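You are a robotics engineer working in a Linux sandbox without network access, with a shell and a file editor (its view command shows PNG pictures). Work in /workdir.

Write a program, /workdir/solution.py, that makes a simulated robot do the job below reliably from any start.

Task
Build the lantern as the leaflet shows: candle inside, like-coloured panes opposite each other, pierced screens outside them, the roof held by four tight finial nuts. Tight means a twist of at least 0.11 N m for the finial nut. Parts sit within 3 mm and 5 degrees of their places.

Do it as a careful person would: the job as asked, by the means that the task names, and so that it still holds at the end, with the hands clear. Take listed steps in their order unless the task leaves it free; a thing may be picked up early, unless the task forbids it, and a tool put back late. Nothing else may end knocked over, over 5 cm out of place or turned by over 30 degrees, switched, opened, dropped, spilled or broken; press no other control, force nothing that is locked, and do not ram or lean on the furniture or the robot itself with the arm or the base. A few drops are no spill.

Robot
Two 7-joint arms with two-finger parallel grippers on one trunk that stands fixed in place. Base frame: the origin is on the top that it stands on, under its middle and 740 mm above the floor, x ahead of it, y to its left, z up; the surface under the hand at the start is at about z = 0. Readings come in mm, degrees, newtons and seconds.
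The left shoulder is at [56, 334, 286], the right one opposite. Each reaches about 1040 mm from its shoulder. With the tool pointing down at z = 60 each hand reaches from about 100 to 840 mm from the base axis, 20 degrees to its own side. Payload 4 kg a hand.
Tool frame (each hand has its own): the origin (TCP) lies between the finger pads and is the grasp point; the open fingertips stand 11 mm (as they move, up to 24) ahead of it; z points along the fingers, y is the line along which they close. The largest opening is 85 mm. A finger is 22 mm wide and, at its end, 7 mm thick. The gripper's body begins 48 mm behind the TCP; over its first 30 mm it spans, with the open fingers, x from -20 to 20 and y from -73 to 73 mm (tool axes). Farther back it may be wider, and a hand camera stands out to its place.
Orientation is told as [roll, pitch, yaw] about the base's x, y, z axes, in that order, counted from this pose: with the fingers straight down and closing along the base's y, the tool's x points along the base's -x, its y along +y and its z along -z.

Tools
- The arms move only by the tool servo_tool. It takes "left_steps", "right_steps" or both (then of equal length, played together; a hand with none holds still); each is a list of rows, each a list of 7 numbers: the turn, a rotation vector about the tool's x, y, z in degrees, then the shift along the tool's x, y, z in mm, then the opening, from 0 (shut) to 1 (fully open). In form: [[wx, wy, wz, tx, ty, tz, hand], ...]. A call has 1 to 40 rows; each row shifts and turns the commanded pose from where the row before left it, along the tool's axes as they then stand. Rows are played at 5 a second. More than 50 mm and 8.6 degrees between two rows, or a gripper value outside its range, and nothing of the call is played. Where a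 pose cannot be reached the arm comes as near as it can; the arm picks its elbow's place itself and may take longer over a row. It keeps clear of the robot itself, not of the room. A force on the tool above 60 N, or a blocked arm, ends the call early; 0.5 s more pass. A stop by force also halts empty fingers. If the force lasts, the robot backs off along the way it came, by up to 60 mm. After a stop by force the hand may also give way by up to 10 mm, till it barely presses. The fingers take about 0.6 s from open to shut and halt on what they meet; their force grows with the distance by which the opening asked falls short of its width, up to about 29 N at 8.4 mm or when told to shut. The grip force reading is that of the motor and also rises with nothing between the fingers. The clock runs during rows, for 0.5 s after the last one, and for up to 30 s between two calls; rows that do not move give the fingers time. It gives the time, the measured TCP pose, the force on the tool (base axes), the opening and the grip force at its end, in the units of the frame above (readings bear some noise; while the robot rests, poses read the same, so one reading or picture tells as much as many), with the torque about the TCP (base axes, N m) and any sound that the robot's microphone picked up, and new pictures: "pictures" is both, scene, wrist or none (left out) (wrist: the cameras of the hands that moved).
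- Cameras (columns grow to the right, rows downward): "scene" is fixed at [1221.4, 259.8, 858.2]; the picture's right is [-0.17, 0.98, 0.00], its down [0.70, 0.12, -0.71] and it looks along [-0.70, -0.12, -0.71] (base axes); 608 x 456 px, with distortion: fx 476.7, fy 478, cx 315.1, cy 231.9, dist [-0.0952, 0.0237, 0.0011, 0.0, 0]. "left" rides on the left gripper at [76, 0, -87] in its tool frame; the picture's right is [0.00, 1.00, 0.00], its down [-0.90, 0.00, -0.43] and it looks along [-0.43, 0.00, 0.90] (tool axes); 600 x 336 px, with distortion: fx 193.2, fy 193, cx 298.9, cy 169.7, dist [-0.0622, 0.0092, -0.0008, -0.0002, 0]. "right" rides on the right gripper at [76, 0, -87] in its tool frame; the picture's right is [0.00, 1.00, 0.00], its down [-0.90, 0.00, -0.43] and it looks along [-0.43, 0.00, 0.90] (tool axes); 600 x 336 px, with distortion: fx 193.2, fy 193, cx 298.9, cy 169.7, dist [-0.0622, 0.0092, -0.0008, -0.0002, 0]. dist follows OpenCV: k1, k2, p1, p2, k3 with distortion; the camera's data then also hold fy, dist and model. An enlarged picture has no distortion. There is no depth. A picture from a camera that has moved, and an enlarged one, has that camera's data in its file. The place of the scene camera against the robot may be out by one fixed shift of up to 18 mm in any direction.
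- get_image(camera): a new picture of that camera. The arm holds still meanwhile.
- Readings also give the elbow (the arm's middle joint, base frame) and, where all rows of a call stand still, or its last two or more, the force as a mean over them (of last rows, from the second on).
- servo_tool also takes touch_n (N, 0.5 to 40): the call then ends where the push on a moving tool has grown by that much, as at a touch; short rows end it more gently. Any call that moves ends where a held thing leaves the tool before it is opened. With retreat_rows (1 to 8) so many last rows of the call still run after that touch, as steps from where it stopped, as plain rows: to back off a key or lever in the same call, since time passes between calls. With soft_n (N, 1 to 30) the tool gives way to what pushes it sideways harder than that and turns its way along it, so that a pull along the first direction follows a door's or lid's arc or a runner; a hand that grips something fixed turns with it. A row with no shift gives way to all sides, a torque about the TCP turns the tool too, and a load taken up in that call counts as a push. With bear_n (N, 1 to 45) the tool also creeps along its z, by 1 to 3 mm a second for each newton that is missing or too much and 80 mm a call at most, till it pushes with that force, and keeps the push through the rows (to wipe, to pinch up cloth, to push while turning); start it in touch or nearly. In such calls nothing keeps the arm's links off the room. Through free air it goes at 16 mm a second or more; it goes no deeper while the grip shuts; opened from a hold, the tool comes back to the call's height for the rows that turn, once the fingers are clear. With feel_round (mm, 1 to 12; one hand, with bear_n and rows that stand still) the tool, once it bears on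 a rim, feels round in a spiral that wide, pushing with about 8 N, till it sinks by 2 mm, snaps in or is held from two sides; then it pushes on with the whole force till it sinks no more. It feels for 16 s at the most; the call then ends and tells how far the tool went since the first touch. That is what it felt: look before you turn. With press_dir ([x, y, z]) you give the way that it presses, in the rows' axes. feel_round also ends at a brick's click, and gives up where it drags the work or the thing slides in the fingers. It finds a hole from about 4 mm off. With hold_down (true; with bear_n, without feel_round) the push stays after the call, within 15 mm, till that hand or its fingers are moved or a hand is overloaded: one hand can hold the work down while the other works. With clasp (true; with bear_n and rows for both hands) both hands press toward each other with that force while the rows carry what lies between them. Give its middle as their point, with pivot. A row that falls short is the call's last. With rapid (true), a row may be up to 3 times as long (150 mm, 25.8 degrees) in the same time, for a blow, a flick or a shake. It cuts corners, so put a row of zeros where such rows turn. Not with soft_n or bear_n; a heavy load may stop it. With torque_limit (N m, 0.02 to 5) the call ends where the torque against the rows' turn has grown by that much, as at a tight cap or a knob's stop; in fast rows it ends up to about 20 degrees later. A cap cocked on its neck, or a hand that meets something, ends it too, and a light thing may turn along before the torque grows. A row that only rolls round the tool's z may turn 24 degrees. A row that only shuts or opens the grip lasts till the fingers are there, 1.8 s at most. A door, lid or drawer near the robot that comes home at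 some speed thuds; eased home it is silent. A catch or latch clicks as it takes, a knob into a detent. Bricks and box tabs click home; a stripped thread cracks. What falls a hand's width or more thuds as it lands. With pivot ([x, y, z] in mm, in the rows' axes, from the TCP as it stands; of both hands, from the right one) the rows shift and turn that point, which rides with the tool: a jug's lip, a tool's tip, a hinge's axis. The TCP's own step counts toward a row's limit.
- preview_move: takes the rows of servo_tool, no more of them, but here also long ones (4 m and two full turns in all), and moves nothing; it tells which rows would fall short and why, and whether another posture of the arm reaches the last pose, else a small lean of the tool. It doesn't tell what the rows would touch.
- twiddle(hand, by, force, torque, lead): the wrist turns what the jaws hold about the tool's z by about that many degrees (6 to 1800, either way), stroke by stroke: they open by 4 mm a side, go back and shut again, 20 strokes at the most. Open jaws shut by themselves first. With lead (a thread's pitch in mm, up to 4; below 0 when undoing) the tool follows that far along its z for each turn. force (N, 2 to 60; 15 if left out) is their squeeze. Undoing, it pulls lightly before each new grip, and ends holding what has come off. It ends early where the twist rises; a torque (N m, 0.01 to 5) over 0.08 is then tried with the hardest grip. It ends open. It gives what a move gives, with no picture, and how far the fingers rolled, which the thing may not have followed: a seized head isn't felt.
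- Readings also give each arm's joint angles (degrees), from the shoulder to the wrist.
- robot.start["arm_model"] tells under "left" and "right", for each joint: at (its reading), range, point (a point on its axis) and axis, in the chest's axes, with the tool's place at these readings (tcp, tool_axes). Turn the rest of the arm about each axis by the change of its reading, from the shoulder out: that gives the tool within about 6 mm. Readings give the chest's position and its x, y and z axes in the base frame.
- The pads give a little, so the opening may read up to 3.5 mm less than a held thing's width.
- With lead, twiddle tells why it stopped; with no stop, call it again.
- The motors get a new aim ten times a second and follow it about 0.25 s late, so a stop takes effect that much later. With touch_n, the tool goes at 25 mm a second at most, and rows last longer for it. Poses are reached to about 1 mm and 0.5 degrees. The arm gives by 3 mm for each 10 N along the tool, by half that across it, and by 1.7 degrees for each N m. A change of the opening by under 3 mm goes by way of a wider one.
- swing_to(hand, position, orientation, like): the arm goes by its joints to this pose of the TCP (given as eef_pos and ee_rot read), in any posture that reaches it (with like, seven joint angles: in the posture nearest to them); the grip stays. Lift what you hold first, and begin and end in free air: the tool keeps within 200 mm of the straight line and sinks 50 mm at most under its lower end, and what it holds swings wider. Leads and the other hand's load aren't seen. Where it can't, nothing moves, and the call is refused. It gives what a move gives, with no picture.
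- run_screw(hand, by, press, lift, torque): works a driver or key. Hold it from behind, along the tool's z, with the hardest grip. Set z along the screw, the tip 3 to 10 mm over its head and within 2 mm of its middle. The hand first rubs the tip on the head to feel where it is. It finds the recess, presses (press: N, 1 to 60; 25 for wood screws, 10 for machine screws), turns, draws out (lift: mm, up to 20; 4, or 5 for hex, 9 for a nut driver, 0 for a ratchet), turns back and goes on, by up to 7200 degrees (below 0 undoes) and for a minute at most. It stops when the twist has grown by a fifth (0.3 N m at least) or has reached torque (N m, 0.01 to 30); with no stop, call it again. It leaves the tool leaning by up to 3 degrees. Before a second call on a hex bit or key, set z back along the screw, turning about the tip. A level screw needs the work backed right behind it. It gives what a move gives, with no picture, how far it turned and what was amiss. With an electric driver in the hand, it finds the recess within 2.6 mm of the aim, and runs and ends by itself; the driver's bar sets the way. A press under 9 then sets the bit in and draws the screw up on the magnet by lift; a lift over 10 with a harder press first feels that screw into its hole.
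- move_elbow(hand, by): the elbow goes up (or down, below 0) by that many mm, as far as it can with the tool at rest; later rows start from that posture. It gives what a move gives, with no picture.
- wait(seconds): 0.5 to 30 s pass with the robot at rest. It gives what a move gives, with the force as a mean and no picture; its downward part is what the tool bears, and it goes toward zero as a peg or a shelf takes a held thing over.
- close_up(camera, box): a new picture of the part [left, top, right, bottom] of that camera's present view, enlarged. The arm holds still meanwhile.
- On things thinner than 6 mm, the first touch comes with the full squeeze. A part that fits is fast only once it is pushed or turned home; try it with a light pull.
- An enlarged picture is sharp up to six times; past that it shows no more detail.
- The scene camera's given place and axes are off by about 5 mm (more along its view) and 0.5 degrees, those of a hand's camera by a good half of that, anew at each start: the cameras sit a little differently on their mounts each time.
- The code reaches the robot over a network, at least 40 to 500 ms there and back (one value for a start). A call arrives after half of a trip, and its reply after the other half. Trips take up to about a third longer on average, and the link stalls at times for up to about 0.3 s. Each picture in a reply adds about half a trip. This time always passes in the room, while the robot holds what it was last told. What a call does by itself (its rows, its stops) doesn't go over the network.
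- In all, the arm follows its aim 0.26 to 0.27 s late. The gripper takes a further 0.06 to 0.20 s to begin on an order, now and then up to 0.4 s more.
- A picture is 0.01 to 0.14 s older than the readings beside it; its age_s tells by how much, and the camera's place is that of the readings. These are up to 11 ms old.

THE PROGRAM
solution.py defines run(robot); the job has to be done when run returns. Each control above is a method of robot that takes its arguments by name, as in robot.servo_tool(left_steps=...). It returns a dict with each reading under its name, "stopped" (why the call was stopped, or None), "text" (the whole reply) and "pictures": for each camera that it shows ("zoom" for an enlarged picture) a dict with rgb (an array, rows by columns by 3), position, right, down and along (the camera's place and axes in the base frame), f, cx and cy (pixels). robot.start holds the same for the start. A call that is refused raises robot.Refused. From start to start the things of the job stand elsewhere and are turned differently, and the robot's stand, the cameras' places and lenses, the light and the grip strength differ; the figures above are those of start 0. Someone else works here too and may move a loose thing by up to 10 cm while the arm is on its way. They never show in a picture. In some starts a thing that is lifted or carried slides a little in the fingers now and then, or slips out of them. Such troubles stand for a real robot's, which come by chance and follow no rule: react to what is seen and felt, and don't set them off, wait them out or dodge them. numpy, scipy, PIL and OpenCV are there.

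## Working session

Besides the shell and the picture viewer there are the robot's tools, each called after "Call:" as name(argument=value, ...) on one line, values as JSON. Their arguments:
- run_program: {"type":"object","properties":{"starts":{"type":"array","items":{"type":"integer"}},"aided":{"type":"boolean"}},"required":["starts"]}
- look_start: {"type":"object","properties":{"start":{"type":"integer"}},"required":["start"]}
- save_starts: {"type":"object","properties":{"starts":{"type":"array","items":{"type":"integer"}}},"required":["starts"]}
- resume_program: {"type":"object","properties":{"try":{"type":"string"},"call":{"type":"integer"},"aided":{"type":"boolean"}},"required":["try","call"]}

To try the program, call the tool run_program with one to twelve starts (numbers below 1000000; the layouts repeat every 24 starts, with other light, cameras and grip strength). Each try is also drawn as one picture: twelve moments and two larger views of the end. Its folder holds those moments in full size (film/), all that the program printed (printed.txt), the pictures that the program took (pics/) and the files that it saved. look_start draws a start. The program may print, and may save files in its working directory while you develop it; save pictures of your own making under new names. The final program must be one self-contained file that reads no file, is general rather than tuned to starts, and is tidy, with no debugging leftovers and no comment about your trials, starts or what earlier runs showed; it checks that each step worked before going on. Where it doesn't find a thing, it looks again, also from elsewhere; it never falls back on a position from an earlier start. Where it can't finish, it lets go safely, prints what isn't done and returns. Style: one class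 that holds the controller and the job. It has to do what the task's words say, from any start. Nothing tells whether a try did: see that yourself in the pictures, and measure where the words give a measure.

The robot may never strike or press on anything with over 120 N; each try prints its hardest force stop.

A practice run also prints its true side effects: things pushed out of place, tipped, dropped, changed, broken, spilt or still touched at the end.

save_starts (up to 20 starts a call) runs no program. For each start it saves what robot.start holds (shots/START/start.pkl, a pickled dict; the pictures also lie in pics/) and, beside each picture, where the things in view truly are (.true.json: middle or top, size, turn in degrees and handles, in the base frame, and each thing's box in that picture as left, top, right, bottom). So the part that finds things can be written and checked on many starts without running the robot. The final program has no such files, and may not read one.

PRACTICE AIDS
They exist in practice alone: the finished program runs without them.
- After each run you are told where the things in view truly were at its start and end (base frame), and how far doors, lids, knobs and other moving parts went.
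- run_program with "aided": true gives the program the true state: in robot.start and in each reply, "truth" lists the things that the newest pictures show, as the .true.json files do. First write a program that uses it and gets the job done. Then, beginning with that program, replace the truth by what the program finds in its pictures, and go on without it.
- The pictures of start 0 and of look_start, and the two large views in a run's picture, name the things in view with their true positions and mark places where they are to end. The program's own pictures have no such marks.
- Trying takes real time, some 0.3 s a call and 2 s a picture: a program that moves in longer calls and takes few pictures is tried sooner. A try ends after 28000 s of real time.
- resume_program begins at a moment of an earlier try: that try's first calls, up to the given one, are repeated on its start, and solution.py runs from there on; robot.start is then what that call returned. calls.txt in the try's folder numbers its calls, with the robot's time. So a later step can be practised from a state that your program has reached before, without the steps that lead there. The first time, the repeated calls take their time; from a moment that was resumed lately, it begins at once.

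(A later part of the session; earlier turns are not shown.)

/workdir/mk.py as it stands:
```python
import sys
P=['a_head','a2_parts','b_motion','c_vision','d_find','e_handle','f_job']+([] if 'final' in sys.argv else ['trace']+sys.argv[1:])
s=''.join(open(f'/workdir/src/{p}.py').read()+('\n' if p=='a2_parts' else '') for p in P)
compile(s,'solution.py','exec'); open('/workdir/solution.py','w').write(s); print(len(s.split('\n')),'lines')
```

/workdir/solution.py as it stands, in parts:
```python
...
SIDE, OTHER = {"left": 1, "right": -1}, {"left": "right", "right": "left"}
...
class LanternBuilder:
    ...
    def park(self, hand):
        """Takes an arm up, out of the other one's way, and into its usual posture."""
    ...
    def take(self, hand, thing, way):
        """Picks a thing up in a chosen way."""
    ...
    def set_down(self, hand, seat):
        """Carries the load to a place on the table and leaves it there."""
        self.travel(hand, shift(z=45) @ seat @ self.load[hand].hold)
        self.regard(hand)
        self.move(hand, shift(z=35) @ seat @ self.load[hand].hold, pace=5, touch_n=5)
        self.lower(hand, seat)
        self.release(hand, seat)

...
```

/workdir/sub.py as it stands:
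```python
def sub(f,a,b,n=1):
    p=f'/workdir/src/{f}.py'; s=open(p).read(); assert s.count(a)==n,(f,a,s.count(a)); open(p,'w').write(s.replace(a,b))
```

Call:
run_program(starts=[0,3,9,14,21,10], aided=true)

```text
start 0: the program ran to its end; ended at 1838 s after 616 calls; force stops 0; side effects: none; picture: runs/029_start0/film.png
truly, at the start (base frame, mm): lantern frame middle [372.0, 148.0, 80.0], turned -17.0 degrees; pierced screen middle [281.0, -242.0, 70.0], turned -42.0 degrees; pierced screen middle [316.0, -203.0, 70.0], turned -42.0 degrees; pierced screen middle [351.0, -164.0, 70.0], turned -42.0 degrees; pierced screen middle [386.0, -126.0, 70.0], turned -42.0 degrees; orange pane middle [185.0, -154.0, 70.0], turned -42.0 degrees; purple pane middle [220.0, -115.0, 70.0], turned -42.0 degrees; orange pane middle [255.0, -77.0, 70.0], turned -42.0 degrees; purple pane middle [290.0, -38.0, 70.0], turned -42.0 degrees; pillar candle middle [726.0, 308.0, 51.0], turned -8.0 degrees; lantern roof middle [572.0, 276.0, 48.0], turned -139.0 degrees; finial nut middle [558.0, 141.0, 15.0], turned 70.0 degrees; finial nut middle [603.0, 2.0, 15.0], turned -34.0 degrees; finial nut middle [755.0, 163.0, 23.0], turned 25.0 degrees; finial nut middle [785.0, 102.0, 15.0], turned 142.0 degrees; lantern sheet board middle [286.0, -139.0, 15.0], turned 48.0 degrees
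truly, at the end (base frame, mm): lantern frame middle [372.0, 150.0, 80.0], turned -15.0 degrees; pierced screen middle [387.0, 207.0, 80.0], turned 165.0 degrees; pierced screen middle [428.0, 135.0, 80.0], turned -105.0 degrees; pierced screen middle [357.0, 95.0, 80.0], turned 165.0 degrees; pierced screen middle [316.0, 165.0, 80.0], turned -105.0 degrees; orange pane middle [421.0, 137.0, 80.0], turned -105.0 degrees; purple pane middle [385.0, 200.0, 80.0], turned 165.0 degrees; orange pane middle [323.0, 164.0, 80.0], turned -105.0 degrees; purple pane middle [360.0, 101.0, 80.0], turned 165.0 degrees; pillar candle middle [372.0, 150.0, 61.0], turned -53.0 degrees; lantern roof middle [372.0, 151.0, 186.0], turned -105.0 degrees; finial nut middle [334.0, 217.0, 164.0], turned -162.0 degrees; finial nut middle [410.0, 84.0, 164.0], turned 30.0 degrees; finial nut middle [390.0, 249.0, 11.0], turned 119.0 degrees; finial nut middle [438.0, 188.0, 164.0], turned -167.0 degrees; lantern leaflet middle [498.0, 502.0, 133.0], turned 52.0 degrees
RESULT 0 True 263 319 (9, 15, 72) [ 54.   54.  169.5]
RESULT 1 True 345 401 (11, 14, 67) [-54.  -54.  169.5]
TROUBLE 464 no nut can be taken
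TROUBLE 470 no nut can be taken
RESULT 2 None 448 473 (10, 17, 75) [99.5 10.1 10.7]
RESULT 3 True 509 605 (9, 17, 129) [ 54.  -54.  169.5]
   #616 1838s servo l [440.6, 400.2, 374.8] [-0.1, -0.3, 179.8] o 0.0 F [0.9, -0.5, 0.3] J [-21  11 -14  82   3  88   8] 616 calls

start 3: the program ran to its end; ended at 568 s after 349 calls; force stops 0; side effects: none; picture: runs/029_start3/film.png
truly, at the start (base frame, mm): lantern frame middle [503.0, -29.0, 80.0], turned -153.0 degrees; pierced screen middle [266.0, -231.0, 70.0], turned -45.0 degrees; pierced screen middle [303.0, -194.0, 70.0], turned -45.0 degrees; pierced screen middle [340.0, -158.0, 70.0], turned -45.0 degrees; pierced screen middle [376.0, -121.0, 70.0], turned -45.0 degrees; orange pane middle [175.0, -138.0, 70.0], turned -45.0 degrees; purple pane middle [212.0, -101.0, 70.0], turned -45.0 degrees; orange pane middle [249.0, -65.0, 70.0], turned -45.0 degrees; purple pane middle [285.0, -28.0, 70.0], turned -45.0 degrees; pillar candle middle [746.0, 437.0, 22.0], turned -59.0 degrees; lantern roof middle [587.0, 257.0, 48.0], turned -143.0 degrees; finial nut middle [470.0, 160.0, 15.0], turned -19.0 degrees; finial nut middle [658.0, 118.0, 23.0], turned 50.0 degrees; finial nut middle [763.0, 170.0, 23.0], turned 95.0 degrees; finial nut middle [711.0, 268.0, 23.0], turned 108.0 degrees; lantern sheet board middle [276.0, -129.0, 15.0], turned 45.0 degrees
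truly, at the end (base frame, mm): lantern frame middle [503.0, -29.0, 80.0], turned -153.0 degrees; pierced screen middle [265.0, -231.0, 70.0], turned -45.0 degrees; pierced screen middle [302.0, -194.0, 70.0], turned -45.0 degrees; pierced screen middle [339.0, -157.0, 70.0], turned -45.0 degrees; pierced screen middle [376.0, -121.0, 70.0], turned -45.0 degrees; orange pane middle [527.0, -74.0, 80.0], turned -153.0 degrees; purple pane middle [150.0, -145.0, 26.0], turned -45.0 degrees; orange pane middle [480.0, 17.0, 80.0], turned -153.0 degrees; purple pane middle [458.0, -52.0, 80.0], turned -62.0 degrees; pillar candle middle [504.0, -29.0, 61.0], turned -18.0 degrees; lantern roof middle [587.0, 257.0, 48.0], turned -143.0 degrees; finial nut middle [470.0, 160.0, 15.0], turned -19.0 degrees; finial nut middle [658.0, 118.0, 23.0], turned 50.0 degrees; finial nut middle [763.0, 170.0, 23.0], turned 95.0 degrees; finial nut middle [711.0, 268.0, 23.0], turned 108.0 degrees; lantern leaflet middle [514.0, 493.0, 133.0], turned 44.0 degrees
TROUBLE 148 the purple pane slipped out of the fingers
TROUBLE 214 the purple pane was not found
TROUBLE 280 the purple pane was not found
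TROUBLE 347 the purple pane was not found
   #349 568s servo r [337.8, -370.2, 375.4] [-0.2, 0.0, 179.9] o 85.3 F [-0.1, -0.2, 0.4] J [28 -6 32 99  3 86  4] 349 calls

start 9: the program ran to its end; ended at 2066 s after 627 calls; force stops 0; side effects: none; picture: runs/029_start9/film.png
truly, at the start (base frame, mm): lantern frame middle [506.0, -20.0, 80.0], turned -11.0 degrees; pierced screen middle [254.0, -242.0, 70.0], turned -52.0 degrees; pierced screen middle [294.0, -210.0, 70.0], turned -52.0 degrees; pierced screen middle [335.0, -178.0, 70.0], turned -52.0 degrees; pierced screen middle [376.0, -146.0, 70.0], turned -52.0 degrees; orange pane middle [174.0, -140.0, 70.0], turned -52.0 degrees; purple pane middle [215.0, -107.0, 70.0], turned -52.0 degrees; orange pane middle [256.0, -75.0, 70.0], turned -52.0 degrees; purple pane middle [296.0, -43.0, 70.0], turned -52.0 degrees; pillar candle middle [742.0, 396.0, 22.0], turned 136.0 degrees; lantern roof middle [574.0, 243.0, 48.0], turned -133.0 degrees; finial nut middle [454.0, 120.0, 15.0], turned -116.0 degrees; finial nut middle [687.0, 38.0, 15.0], turned -175.0 degrees; finial nut middle [734.0, 164.0, 23.0], turned -133.0 degrees; finial nut middle [795.0, 224.0, 23.0], turned 80.0 degrees; lantern sheet board middle [275.0, -142.0, 15.0], turned 38.0 degrees
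truly, at the end (base frame, mm): lantern frame middle [506.0, -19.0, 80.0], turned -12.0 degrees; pierced screen middle [518.0, 37.0, 80.0], turned 167.0 degrees; pierced screen middle [562.0, -32.0, 80.0], turned -102.0 degrees; pierced screen middle [494.0, -76.0, 80.0], turned 168.0 degrees; pierced screen middle [449.0, -6.0, 80.0], turned -102.0 degrees; orange pane middle [556.0, -30.0, 80.0], turned -102.0 degrees; purple pane middle [517.0, 30.0, 80.0], turned 168.0 degrees; orange pane middle [456.0, -8.0, 80.0], turned -103.0 degrees; purple pane middle [495.0, -69.0, 80.0], turned 168.0 degrees; pillar candle middle [506.0, -20.0, 61.0], turned -147.0 degrees; lantern roof middle [505.0, -19.0, 186.0], turned -102.0 degrees; finial nut middle [464.0, 45.0, 164.0], turned 44.0 degrees; finial nut middle [547.0, -84.0, 164.0], turned 34.0 degrees; finial nut middle [441.0, -61.0, 164.0], turned 112.0 degrees; finial nut middle [570.0, 22.0, 164.0], turned 77.0 degrees; lantern leaflet middle [479.0, 512.0, 133.0], turned 39.0 degrees
RESULT 0 True 270 345 (19, 24, 67) [ 54.   54.  169.5]
RESULT 1 True 373 431 (9, 14, 103) [-54.  -54.  169.5]
RESULT 2 True 459 515 (11, 18, 62) [-54.   54.  169.5]
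RESULT 3 True 562 616 (13, 18, 85) [ 54.  -54.  169.5]
   #627 2066s servo l [439.6, 400.2, 375.9] [0.2, 0.0, -180.0] o 0.0 F [0.3, -0.8, 0.6] J [-8 10  4 83 -1 87 12] 627 calls

start 14: the program ran to its end; ended at 2174 s after 692 calls; force stops 0; side effects: none; picture: runs/029_start14/film.png
truly, at the start (base frame, mm): lantern frame middle [352.0, 130.0, 80.0], turned 123.0 degrees; pierced screen middle [253.0, -228.0, 70.0], turned -53.0 degrees; pierced screen middle [295.0, -196.0, 70.0], turned -53.0 degrees; pierced screen middle [336.0, -165.0, 70.0], turned -53.0 degrees; pierced screen middle [378.0, -134.0, 70.0], turned -53.0 degrees; orange pane middle [176.0, -123.0, 70.0], turned -53.0 degrees; purple pane middle [217.0, -92.0, 70.0], turned -53.0 degrees; orange pane middle [258.0, -61.0, 70.0], turned -53.0 degrees; purple pane middle [300.0, -29.0, 70.0], turned -53.0 degrees; pillar candle middle [737.0, 432.0, 43.0], turned -118.0 degrees; lantern roof middle [565.0, 194.0, 48.0], turned 141.0 degrees; finial nut middle [650.0, 69.0, 23.0], turned -57.0 degrees; finial nut middle [685.0, 86.0, 23.0], turned 41.0 degrees; finial nut middle [761.0, 137.0, 23.0], turned 42.0 degrees; finial nut middle [768.0, 369.0, 15.0], turned 46.0 degrees; lantern sheet board middle [277.0, -128.0, 15.0], turned 37.0 degrees
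truly, at the end (base frame, mm): lantern frame middle [351.0, 131.0, 80.0], turned 122.0 degrees; pierced screen middle [400.0, 162.0, 80.0], turned -58.0 degrees; pierced screen middle [382.0, 81.0, 80.0], turned -148.0 degrees; pierced screen middle [303.0, 99.0, 80.0], turned -58.0 degrees; pierced screen middle [321.0, 179.0, 80.0], turned -148.0 degrees; orange pane middle [378.0, 88.0, 80.0], turned -148.0 degrees; purple pane middle [395.0, 158.0, 80.0], turned -58.0 degrees; orange pane middle [323.0, 174.0, 80.0], turned -148.0 degrees; purple pane middle [309.0, 103.0, 80.0], turned -58.0 degrees; pillar candle middle [352.0, 131.0, 61.0], turned -121.0 degrees; lantern roof middle [350.0, 132.0, 186.0], turned 122.0 degrees; finial nut middle [368.0, 205.0, 164.0], turned -106.0 degrees; finial nut middle [334.0, 56.0, 164.0], turned 143.0 degrees; finial nut middle [426.0, 114.0, 164.0], turned 146.0 degrees; finial nut middle [277.0, 147.0, 164.0], turned 52.0 degrees; lantern leaflet middle [466.0, 479.0, 133.0], turned 55.0 degrees
TROUBLE 66 the candle slid in the fingers
TROUBLE 348 the nut has been moved
RESULT 0 True 291 383 (15, 19, 80) [ 54.   54.  169.5]
RESULT 1 True 411 483 (13, 17, 83) [-54.  -54.  169.5]
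RESULT 2 True 511 581 (15, 21, 122) [-54.   54.  169.5]
RESULT 3 True 629 681 (9, 13, 89) [ 54.  -54.  169.5]
   #692 2174s servo l [440.0, 401.0, 375.0] [0.1, 0.0, -179.8] o 0.0 F [-0.3, 0.1, 0.4] J [-19  10 -10  83   2  87   9] 692 calls

start 21: the program ran to its end; ended at 1355 s after 540 calls; force stops 0; side effects: none; picture: runs/029_start21/film.png
truly, at the start (base frame, mm): lantern frame middle [491.0, 35.0, 80.0], turned -70.0 degrees; pierced screen middle [268.0, -246.0, 70.0], turned -49.0 degrees; pierced screen middle [307.0, -212.0, 70.0], turned -49.0 degrees; pierced screen middle [347.0, -178.0, 70.0], turned -49.0 degrees; pierced screen middle [386.0, -144.0, 70.0], turned -49.0 degrees; orange pane middle [184.0, -147.0, 70.0], turned -49.0 degrees; purple pane middle [223.0, -113.0, 70.0], turned -49.0 degrees; orange pane middle [263.0, -79.0, 70.0], turned -49.0 degrees; purple pane middle [302.0, -45.0, 70.0], turned -49.0 degrees; pillar candle middle [617.0, 361.0, 51.0], turned -172.0 degrees; lantern roof middle [573.0, 233.0, 48.0], turned -135.0 degrees; finial nut middle [697.0, 49.0, 15.0], turned -172.0 degrees; finial nut middle [759.0, 107.0, 15.0], turned 43.0 degrees; finial nut middle [701.0, 243.0, 23.0], turned 119.0 degrees; finial nut middle [772.0, 321.0, 15.0], turned 89.0 degrees; lantern sheet board middle [285.0, -145.0, 15.0], turned 41.0 degrees
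truly, at the end (base frame, mm): lantern frame middle [492.0, 35.0, 80.0], turned -70.0 degrees; pierced screen middle [546.0, 55.0, 80.0], turned -70.0 degrees; pierced screen middle [512.0, -19.0, 80.0], turned -160.0 degrees; pierced screen middle [438.0, 16.0, 80.0], turned -70.0 degrees; pierced screen middle [473.0, 89.0, 80.0], turned -160.0 degrees; orange pane middle [510.0, -13.0, 80.0], turned -160.0 degrees; purple pane middle [540.0, 52.0, 80.0], turned -70.0 degrees; orange pane middle [475.0, 83.0, 80.0], turned -160.0 degrees; purple pane middle [445.0, 18.0, 80.0], turned -70.0 degrees; pillar candle middle [492.0, 36.0, 61.0], turned 178.0 degrees; lantern roof middle [492.0, 35.0, 186.0], turned -160.0 degrees; finial nut middle [586.0, 50.0, 11.0], turned -92.0 degrees; finial nut middle [561.0, 3.0, 164.0], turned 45.0 degrees; finial nut middle [596.0, 77.0, 11.0], turned 7.0 degrees; finial nut middle [187.0, 319.0, 11.0], turned -25.0 degrees; lantern leaflet middle [477.0, 486.0, 133.0], turned 58.0 degrees
TROUBLE 237 the roof slipped out of the fingers
TROUBLE 319 the fingers missed the nut
TROUBLE 335 the fingers missed the nut
RESULT 0 None 275 337 (11, 15, 95) [116.    4.5  11.3]
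TROUBLE 370 no nut can be taken
TROUBLE 376 no nut can be taken
RESULT 1 None 354 378 (9, 15, 105) [113.2   3.2  11.3]
TROUBLE 386 the nut has been moved
TROUBLE 452 no nut can be taken
TROUBLE 458 no nut can be taken
RESULT 2 None 436 460 (11, 14, 65) [113.5   3.4  11.3]
RESULT 3 True 496 529 (8, 15, 110) [ 54.  -54.  169.5]
   #540 1355s servo l [439.0, 399.2, 376.2] [0.3, -0.1, 180.0] o 0.0 F [-0.8, -0.1, -0.4] J [-8 10  3 83 -1 87 11] 540 calls

start 10: the program ran to its end; ended at 2185 s after 686 calls; force stops 0; side effects: none; picture: runs/029_start10/film.png
truly, at the start (base frame, mm): lantern frame middle [454.0, 39.0, 80.0], turned 145.0 degrees; pierced screen middle [264.0, -245.0, 70.0], turned -41.0 degrees; pierced screen middle [298.0, -205.0, 70.0], turned -41.0 degrees; pierced screen middle [332.0, -166.0, 70.0], turned -41.0 degrees; pierced screen middle [366.0, -126.0, 70.0], turned -41.0 degrees; orange pane middle [166.0, -160.0, 70.0], turned -41.0 degrees; purple pane middle [200.0, -120.0, 70.0], turned -41.0 degrees; orange pane middle [234.0, -81.0, 70.0], turned -41.0 degrees; purple pane middle [268.0, -41.0, 70.0], turned -41.0 degrees; pillar candle middle [720.0, 356.0, 51.0], turned -126.0 degrees; lantern roof middle [565.0, 255.0, 48.0], turned 56.0 degrees; finial nut middle [560.0, -17.0, 15.0], turned 152.0 degrees; finial nut middle [734.0, 139.0, 23.0], turned -97.0 degrees; finial nut middle [786.0, 199.0, 23.0], turned -1.0 degrees; finial nut middle [829.0, 243.0, 23.0], turned 52.0 degrees; lantern sheet board middle [266.0, -143.0, 15.0], turned 49.0 degrees
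truly, at the end (base frame, mm): lantern frame middle [453.0, 39.0, 80.0], turned 144.0 degrees; pierced screen middle [487.0, 86.0, 80.0], turned -36.0 degrees; pierced screen middle [500.0, 5.0, 80.0], turned -126.0 degrees; pierced screen middle [419.0, -8.0, 80.0], turned -35.0 degrees; pierced screen middle [406.0, 73.0, 80.0], turned -125.0 degrees; purple pane middle [482.0, 81.0, 80.0], turned -36.0 degrees; orange pane middle [412.0, 69.0, 80.0], turned -126.0 degrees; purple pane middle [424.0, -2.0, 80.0], turned -36.0 degrees; pillar candle middle [452.0, 40.0, 61.0], turned -161.0 degrees; lantern roof middle [452.0, 38.0, 186.0], turned 54.0 degrees; finial nut middle [440.0, 114.0, 164.0], turned 38.0 degrees; finial nut middle [466.0, -37.0, 164.0], turned -144.0 degrees; finial nut middle [378.0, 26.0, 164.0], turned -113.0 degrees; finial nut middle [528.0, 51.0, 164.0], turned 27.0 degrees; lantern leaflet middle [452.0, 467.0, 133.0], turned 45.0 degrees; lantern sheet board middle [264.0, -146.0, 15.0], turned 48.0 degrees
RESULT 0 True 280 332 (10, 14, 98) [ 54.   54.  169.5]
RESULT 1 True 377 472 (9, 17, 130) [-54.  -54.  169.5]
RESULT 2 True 517 569 (10, 16, 68) [-54.   54.  169.5]
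TROUBLE 593 the nut slipped out of the fingers
RESULT 3 True 641 675 (9, 14, 129) [ 54.  -54.  169.5]
   #686 2185s servo l [439.0, 399.9, 376.0] [0.1, 0.4, 179.8] o 0.0 F [-0.1, -0.3, -0.9] J [-10  10   0  83   0  87  11] 686 calls
```

```bash
cd /workdir; grep -h "DROP" runs/026*/printed.txt | cut -c1-170; echo; grep -h "slipped" runs/0[12]*/printed.txt | sed 's/TROUBLE [0-9]* //' | sort | uniq -c; grep -l "pane slipped\|screen slipped" runs/*/printed.txt; ls -d runs/0[12]* | cut -c6-8 | uniq -c | tr '\n' ' '
```

```text
DROP 68 orange pane (np.int64(19), 20) rack [ 317.7 -206.9   -6. ] frame [-90.  150.7] tilt 90 [0.0, 3.0]
DROP 88 orange pane (np.int64(6), 19) rack [169.4 -22.   10. ] frame [-215.6  -50.3] tilt 90 [0.0, 36.0]
DROP 127 purple pane (np.int64(13), 14) rack [ 147.6 -257.2   50. ] frame [13.3  6.5] tilt 52 [18.0, 98.0]
DROP 69 orange pane (np.int64(11), 18) rack [  32.6 -128.2   11. ] frame [-113.1  -71. ] tilt 86 [0.0, 38.0]
DROP 89 orange pane (np.int64(17), 18) rack [  89.8 -150.1   19. ] frame [-99.7 -11.2] tilt 85 [18.0, 37.0]
DROP 88 orange pane (np.int64(15), 17) rack [ 157.3 -316.7   25. ] frame [102.9   0.3] tilt 102 [-1.0, 67.0]
DROP 127 purple pane (np.int64(8), 14) rack [ 100.1 -121.6   57. ] frame [-89.  -68.9] tilt 24 [8.0, 122.0]
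DROP 147 screen (np.int64(8), 18) rack [  55.4 -133.3   57. ] frame [ -74.6 -112.8] tilt 25 [8.0, 122.0]
DROP 88 orange pane (np.int64(3), 20) rack [ 84.  156.3  -2. ] frame [-378.9 -155.5] tilt 94 [0.0, 13.0]
DROP 127 purple pane (np.int64(7), 14) rack [  92.9 -106.7   16. ] frame [-135.4  -56.2] tilt 112 [0.0, 48.0]
DROP 204 screen (np.int64(12), 16) rack [ -26.5 -199.6   -7. ] frame [  -7.3 -136.4] tilt 90 [0.0, 2.0]
DROP 88 orange pane (np.int64(8), 14) rack [-34.9 -58.2  40. ] frame [-243.8  -27.5] tilt 90 [8.0, 89.0]
DROP 147 screen (np.int64(6), 13) rack [ -80.3 -218.    -7. ] frame [-127.3 -145.6] tilt 90 [0.0, 2.0]
DROP 69 orange pane (np.int64(11), 12) rack [ 176.9 -237.2  169. ] frame [ 8.2 59.1] tilt 58 [106.0, 248.0]
DROP 165 screen (np.int64(7), 25) rack [ -15.5 -184.1   -7. ] frame [-143.5  -70.7] tilt 90 [0.0, 2.0]
DROP 204 screen (np.int64(14), 24) rack [  95.5 -157.3   48. ] frame [-103.2   36.3] tilt 27 [0.0, 112.0]

     30 the nut slipped out of the fingers
      2 the orange pane slipped out of the fingers
      2 the purple pane slipped out of the fingers
      4 the roof slipped out of the fingers
      1 the screen slipped out of the fingers
runs/019_start3/printed.txt
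runs/022_start21/printed.txt
runs/022_start23/printed.txt
runs/025_start51/printed.txt
runs/029_start3/printed.txt
      1 010       1 011       1 012       1 013       4 014       1 015       1 016       6 017       1 018      12 019       4 020       3 021      12 022      12 023      10 024      12 025       6 026      12 027       6 028       6 029 
```

View /workdir/runs/029_start3/film.png

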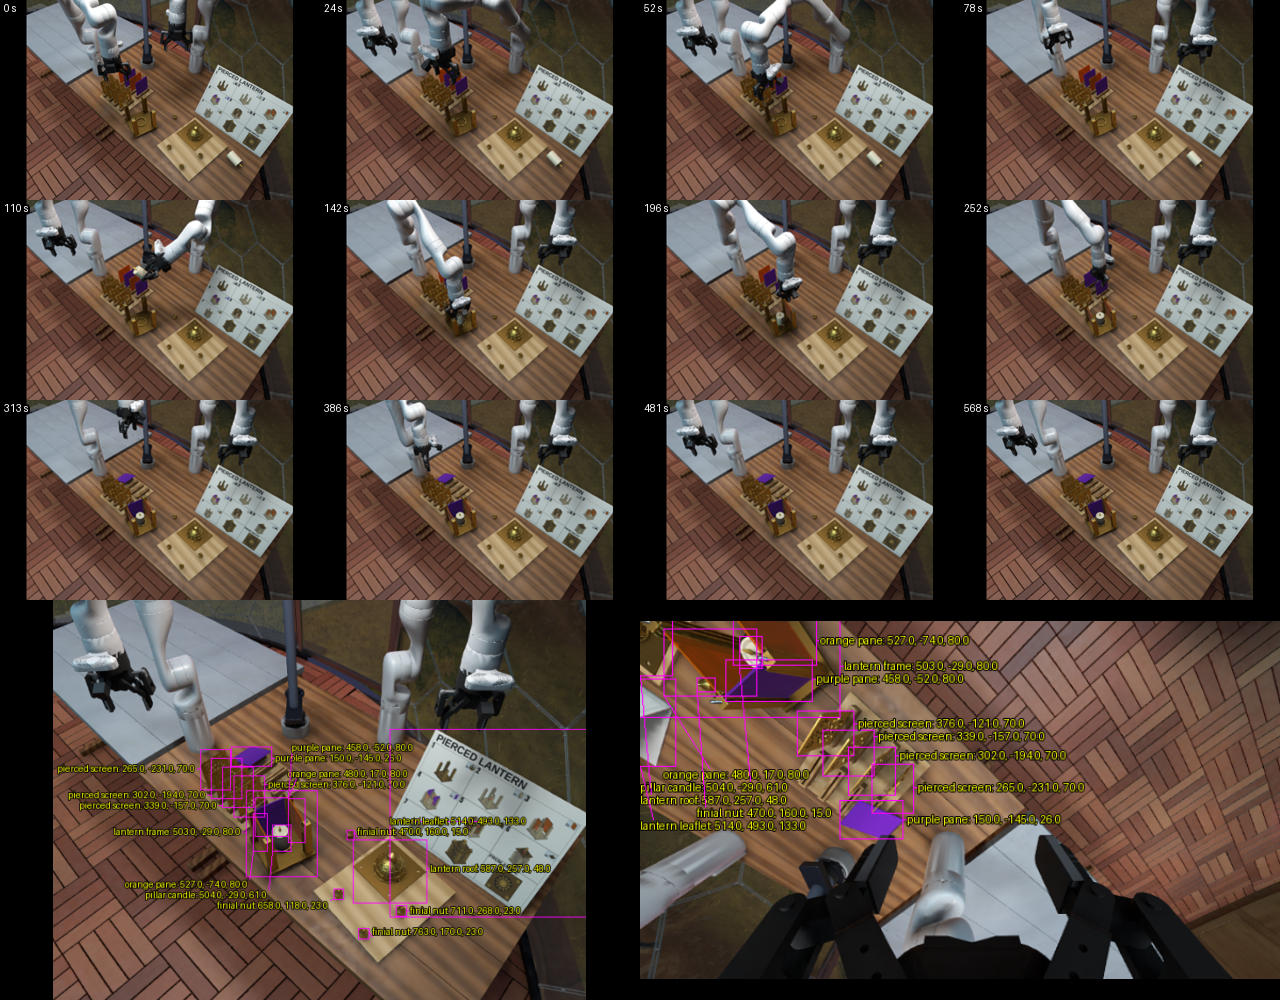

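```bash
cd /workdir; awk '/STEP dropped/{c++} c==1' runs/029_start21/out.txt | cut -c1-210 | sed -n 20,100p; grep -c leant runs/029*/out.txt; grep -h "out of reach" runs/029*/out.txt | grep -v move_ | cut -c1-60,150-330 | head
```

```text
   #298 659s servo l [394.6, 8.3, 382.7] [0.0, -0.1, 135.8] o 85.5 F [-0.3, 0.4, -0.3] J [55 21 18 67 -6 93  6] 
   #300 661s servo l [503.4, 187.6, 383.6] [0.2, -0.1, 162.2] o 85.5 F [0.2, 0.3, 0.1] J [ 34  22  27  67 -10  94   8] 
   #302 664s servo l [349.4, 235.2, 383.6] [0.2, 0.0, 161.7] o 85.5 F [-0.3, -0.3, 0.1] J [41 -2 22 94  1 88  0] 
   #304 666s servo l [278.3, 119.4, 382.8] [0.1, 0.0, 135.8] o 85.5 F [0.0, -0.5, 0.5] J [52 -2  8 94  0 87  0] 
   #306 670s servo l [497.1, 14.2, 298.3] [-0.1, 0.0, 149.7] o 85.5 F [-0.3, 0.7, 0.1] J [45 33 17 64 -9 85  1] 
   #308 672s servo l [562.5, 196.2, 297.7] [0.2, 0.1, 170.9] o 85.5 F [-0.3, -0.4, 0.0] J [ 28  30  25  69 -12  83   4] 
     match #307 nut 0.83 [598.8  65.1  10.8] y96.2 t88.0
     match #309 nut 0.81 [598.8  65.1  10.8] y96.2 t88.0
  inspect left nut True [598.8  65.1  10.8] y96.2 t88.0
      nut truth-est [-0.2 -0.  -0.3] yaw 1.8 tilt 88 88.0
  choose nut None 0.0s
STEP restage ['left'] # 309 cpu 44
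  choose nut None 2.0s
  choose nut ('take tw121 lean20 hold', '[19.9  0.  14.1] y180.0 t96.0', 'put [560.7 241.8  18.8] y139.2 t88.0 tw-9 lean4') 2.4s
   #310 683s servo l [623.3, 86.6, 255.0] [-14.1, -7.5, -83.6] o 35.0 F [0.0, -0.7, -0.1] J [  24   57   34   28  -40  110 -107] 
   #311 684s move_ l [623.2, 86.7, 255.2] [-14.1, -7.5, -83.6] o 35.0 F [0.7, -0.5, 0.5] J [  24   57   30   28  -37  109 -108] left hand out of reach, approached as far as the arm can: row 1
   #312 686s servo l [625.5, 85.3, 86.5] [-19.9, -3.5, -81.6] o 35.0 F [-0.3, 0.7, -0.2] J [  24   69   29   34  -36   99 -107] 
     match #313 nut 0.81 [599.7  65.4  10.8] y1.2 t88.0
  confirm nut True [0.2 0.1 0. ]
      nut truth-est [-0.3 -0.1 -0.3] yaw -3.0 tilt 88 88.0
   #314 688s servo l [622.5, 85.0, 78.9] [-19.9, -3.5, -81.1] o 35.0 F [-0.7, 0.1, 0.2] J [  25   69   28   36  -36   97 -106] 
   #315 692s servo l [606.3, 79.3, 37.9] [-19.7, -3.6, -81.5] o 35.0 F [-0.6, 0.0, 0.0] J [  27   69   28   44  -36   89 -103] stopped in row 15 (left hand): the force on the tool changed by as much as was aske
   #316 693s servo l [607.6, 80.3, 38.9] [-19.7, -3.6, -81.5] o 35.0 F [0.4, 0.0, 0.2] J [  27   69   28   44  -36   90 -104] 
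   #317 695s servo l [608.8, 80.2, 43.0] [-19.5, -3.7, -81.6] o 0.1 F [1.1, 0.2, 4.2] J [  27   69   28   44  -36   90 -104] 
   #318 697s servo l [609.0, 80.4, 43.1] [-19.7, -3.6, -81.5] o 34.8 F [0.0, -0.1, 0.0] J [  27   69   28   43  -36   90 -104] 
   #319 699s servo l [622.8, 85.5, 87.1] [-19.7, -3.6, -81.5] o 34.8 F [-0.4, 0.2, 0.6] J [  25   68   28   36  -35   98 -106] 
ERR the fingers missed the nut
   #320 704s servo l [439.8, 398.6, 375.7] [-0.2, -0.1, 180.0] o 34.8 F [0.1, -0.3, 0.8] J [ 6 10 20 83 -3 87 14] 
   #321 706s servo r [340.5, -369.9, 375.8] [0.3, -0.1, 179.9] o 0.0 F [0.0, 0.5, 1.0] J [ 3 -4 10 98  1 86  7] 
STEP set_nut [] # 321 cpu 50
   #322 709s servo l [504.8, -3.7, 298.2] [-0.1, 0.3, 160.3] o 85.0 F [0.1, 0.0, 0.1] J [ 40  35   6  59  -3  86 -15] 
   #324 712s servo l [540.1, 187.0, 297.9] [0.1, 0.1, -179.3] o 85.0 F [0.1, -0.1, 0.0] J [ 23  27  12  73  -6  80 -13] 
     match #323 nut 0.83 [599.4  63.1  10.8] y95.5 t88.0
     match #325 nut 0.77 [599.4  63.1  10.8] y95.5 t88.0
  inspect left nut True [599.4  63.1  10.8] y95.5 t88.0
      nut truth-est [ 0.  -0.  -0.3] yaw -3.5 tilt 84 88.0
  choose nut None 0.0s
STEP restage ['left'] # 325 cpu 51
  choose nut None 2.2s
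  choose nut ('take tw-59 lean20 hold', '[-19.9   0.   14.1] y180.0 t96.0', 'put [557.8 227.1  18.8] y19.2 t88.0 tw-134 lean4') 2.0s
   #326 721s servo l [625.2, 83.1, 255.8] [13.3, 7.6, 95.9] o 35.1 F [0.0, 0.2, 0.5] J [ 16  57  -8  27  -6 105  63] 
   #327 722s move_ l [625.2, 83.1, 255.8] [13.3, 7.6, 95.9] o 35.1 F [-0.1, 0.4, -0.2] J [ 16  57  -8  27  -6 105  63] left hand out of reach, approached as far as the arm can: row 1
   #328 724s servo l [624.8, 82.9, 84.8] [20.0, 3.7, 97.6] o 35.1 F [0.6, 0.0, 0.7] J [16 69 -7 32 -5 95 64] 
     match #329 nut 0.87 [599.9  63.7  10.8] y-179.1 t88.0
  confirm nut True [0.  0.4 0. ]
      nut truth-est [-0.1 -0.4 -0.3] yaw 2.5 tilt 84 88.0
   #330 726s servo l [621.7, 82.6, 77.9] [19.9, 3.7, 97.1] o 35.1 F [-0.3, -0.4, 0.0] J [16 69 -7 34 -5 94 64] 
   #331 729s servo l [606.6, 77.7, 37.7] [19.6, 3.7, 97.1] o 34.8 F [-0.5, -0.3, 0.7] J [16 69 -8 43 -5 85 64] stopped in row 14 (left hand): the force on the tool changed by as much as was asked; the commanded
   #332 730s servo l [607.1, 78.3, 38.6] [19.6, 3.7, 97.1] o 35.1 F [0.7, -0.2, 0.1] J [16 69 -8 42 -5 85 64] 
   #333 732s servo l [608.9, 78.2, 42.7] [19.5, 3.8, 97.1] o 0.0 F [1.6, 1.4, 5.3] J [16 68 -8 42 -5 86 64] 
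   #334 734s servo l [608.9, 78.2, 42.7] [19.7, 3.7, 97.1] o 34.8 F [0.1, -0.3, -0.6] J [16 69 -8 42 -5 86 64] 
   #335 736s servo l [624.8, 83.9, 86.4] [19.7, 3.7, 97.1] o 34.8 F [-0.4, -0.1, -0.4] J [16 69 -8 33 -5 95 64] 
ERR the fingers missed the nut
   #336 741s servo l [439.3, 399.0, 377.3] [0.1, 0.1, 179.8] o 34.8 F [-0.7, -0.1, -1.1] J [-1 10 12 83 -2 87 13] 
   #337 743s servo r [340.5, -370.0, 375.8] [0.3, -0.1, 179.9] o 0.0 F [0.2, 0.3, -0.1] J [ 3 -4 10 98  1 86  7] 
   #338 746s servo l [587.3, -10.0, 299.5] [0.1, -0.1, 147.1] o 85.4 F [-0.2, 0.7, 0.0] J [33 49  0 32  0 99  0] 
   #340 749s servo l [666.7, 168.7, 298.0] [0.1, -0.2, 165.2] o 85.4 F [0.2, -0.1, -0.4] J [16 49  3 33 -2 99  1] 
     match #339 nut 0.91 [696.8  49.3   0. ] y0.0 t0.0
     match #341 nut 0.91 [696.8  49.3   0. ] y0.0 t0.0
  inspect left nut True [696.8  49.3   0. ] y0.0 t0.0
      nut truth-est [ 0.2 -0.3  0. ] yaw -2.0 tilt 0 0.0
  choose nut ('take tw-19 lean0 hold', '[ 0.  0. 24.] y180.0 t180.0', False) 0.1s
   #342 753s servo l [696.8, 49.3, 256.4] [-3.1, 6.3, 131.0] o 34.7 F [0.0, 0.1, -0.2] J [23 55 -2 28  2 90 25] 
   #343 754s move_ l [696.7, 49.6, 256.0] [-3.0, 6.3, 131.0] o 34.7 F [0.1, -0.3, -0.4] J [23 55 -2 28  2 90 25] left hand out of reach, approached as far as the arm can: row 1
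   #344 756s servo l [697.2, 47.9, 83.3] [0.1, -0.1, 130.0] o 34.7 F [-0.4, -0.8, 0.9] J [23 68 -2 33  2 80 26] 
     match #345 nut 0.89 [696.8  49.4   0. ] y130.0 t0.0
  confirm nut True [0.  0.1 0. ]
      nut truth-est [ 0.1 -0.4  0. ] yaw -2.0 tilt 0 0.0
   #346 758s servo l [697.4, 49.1, 75.7] [0.1, -0.1, 130.0] o 34.7 F [-0.1, -0.2, -0.4] J [23 68 -2 34  2 79 26] 
   #347 761s servo l [696.7, 49.5, 24.7] [-0.3, 0.1, 130.0] o 34.7 F [0.4, 0.0, 0.5] J [23 70 -2 38  2 72 26] 
   #348 763s servo l [696.7, 49.4, 24.9] [-0.3, 0.1, 130.0] o 21.4 F [-0.4, 0.6, -0.5] J [23 70 -2 38  2 72 26] 
     match #349 nut 0.56 [696.8  49.1   0. ] y130.0 t0.0
  confirm nut True [-0.1 -0.3  0. ]
      nut truth-est [ 0.2 -0.1  0. ] yaw -2.0 tilt 0 0.0
   #350 765s servo l [697.2, 49.1, 44.4] [-0.3, 0.1, 130.0] o 21.4 F [0.3, -0.1, -1.2] J [23 69 -2 37  2 74 26] 
     HELD nut truth-est [-0.3  0.3 -0.5] yaw -2.0 tilt 0 0.3
     match #351 nut 0.67 [697.5  49.   20.7] y130.0 t0.3
  regard nut slid 1.2
     AFTER nut truth-est [-0.3  0.3  0.7] yaw -2.0 tilt 0 0.3
   #352 769s servo l [458.0, -34.3, 223.9] [0.3, 0.3, 109.7] o 38.0 F [-0.2, 0.0, -0.2] J [37 35 -9 73  5 72 24] heard: thud
   #353 772s wait r [340.5, -370.1, 375.8] [0.3, -0.1, 179.9] o 0.0 F [-0.2, 0.4, -0.2] J [ 3 -4 10 98  1 86  7] 
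runs/029_start0/out.txt:0
runs/029_start10/out.txt:0
runs/029_start14/out.txt:0
runs/029_start21/out.txt:0
runs/029_start3/out.txt:0
runs/029_start9/out.txt:0
```

```bash
cd /workdir; python3 - <<'E'
from sub import sub
sub('f_job','''                if hand == "right":
                    self.park("left")
                self.take(hand, nut, way)
                self.set_down(hand, way[2])
                if hand == "right":
                    self.park("right")
''','''                self.park(OTHER[hand])
                self.take(hand, nut, way)
                self.set_down(hand, way[2])
                self.park(hand)
''')
sub('f_job','except (RuntimeError, self.robot.Refused) as trouble:','except self.troubles as trouble:',2)
sub('b_motion','''        self.robot = robot
''','''        self.robot = robot
        self.troubles = (RuntimeError, ValueError, cv2.error, robot.Refused)
''')
E
cp -r src src_v6; python3 mk.py; grep -h "TROUBLE" runs/0{19,22,23,24,25,27}*/printed.txt | sed 's/TROUBLE [0-9]* //; s/\[.*//' | sort | uniq -c | sort -rn; awk 'length>120' solution.py | head -20 | cut -c1-140; python3 -m pyflakes solution.py 2>&1 | head
```

```text
1279 lines
     28 the nut slipped out of the fingers
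     17 the nut was not found
     17 the fingers missed the nut
     12 the nut has been moved
      9 the left arm could not get to 
      6 the nut can't be taken where it is
      6 the fingers missed the screen
      5 the orange pane was not found
      5 the nut does not go onto its stud
      4 no nut can be taken
      3 the lantern was not found
      3 the candle slid in the fingers
      3 the candle does not go into its ring
      2 the roof slipped out of the fingers
      2 the orange pane slipped out of the fingers
      2 the orange pane does not go into its slot
      2 the left arm was stopped on its way
      2 the fingers missed the purple pane
      2 the candle can't be taken where it is
      1 the screen slipped out of the fingers
      1 the purple pane slipped out of the fingers
      1 the purple pane does not go into its slot
      1 the frame can't be made out
      1 the fingers missed the orange pane
      1 the candle has been moved
        where = self.search([view], kind, [expected], -UP * np.arange(-3, 0.45 * PARTS[kind].size[2], 0.7)[:, None], step)
    return ' | '.join(l[:220] for l in r['text'].split('\n') if l.strip() and not l.startswith(('left_','right_','chest','t:','left joints',
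                print(f"   #{s.n} {r['t']:.0f}s {n[:5]} {h[0]}", r[h+'_eef_pos'], r[h+'_ee_rot'], 'o', r[h+'_opening'], 'F', r[h+'_force'], 
        d = dict(vars(v), mount=s.mount[hand], by=[f.name for f in _tb.extract_stack()[-6:-1]]); d['rgb'] = cv2.imencode('.jpg', v.rgb[:, :,
            print(f'     {tag} {kind} truth-est', (t['centre'] - c) @ axes[:3, :3], 'yaw', round(wrap(t['yaw'] - bearing(w[:, 0]), PARTS[kin
        ok = super().inspect(hand, thing, *a); print('  inspect', hand, thing.kind, ok, _ps(thing.pose)); s.versus('', thing.kind, thing.pos
        w = thing.pose; ok = super().confirm(hand, thing, *a, **k); print('  confirm', thing.kind, ok, place_of(thing.pose - w)); s.versus('
        print('  choose', thing.kind, w and (f'take tw{s.twist(hand,w[0]@w[1]):.0f} lean{180-tilt_of(w[0]@w[1]):.0f} hold', _ps(w[1]), w[2] 
        print('TROUBLE', s.robot.n, _sys.exc_info()[1], file=_sys.__stdout__ if _OUT is None else _OUT); return super().recover(*a, **k)
        print('STEP', _n, [x for x in a if isinstance(x, (str, int))], '#', s.robot.n, f'cpu {_tm.process_time():.0f}'); return getattr(Lant
python3.13: No module named pyflakes
```

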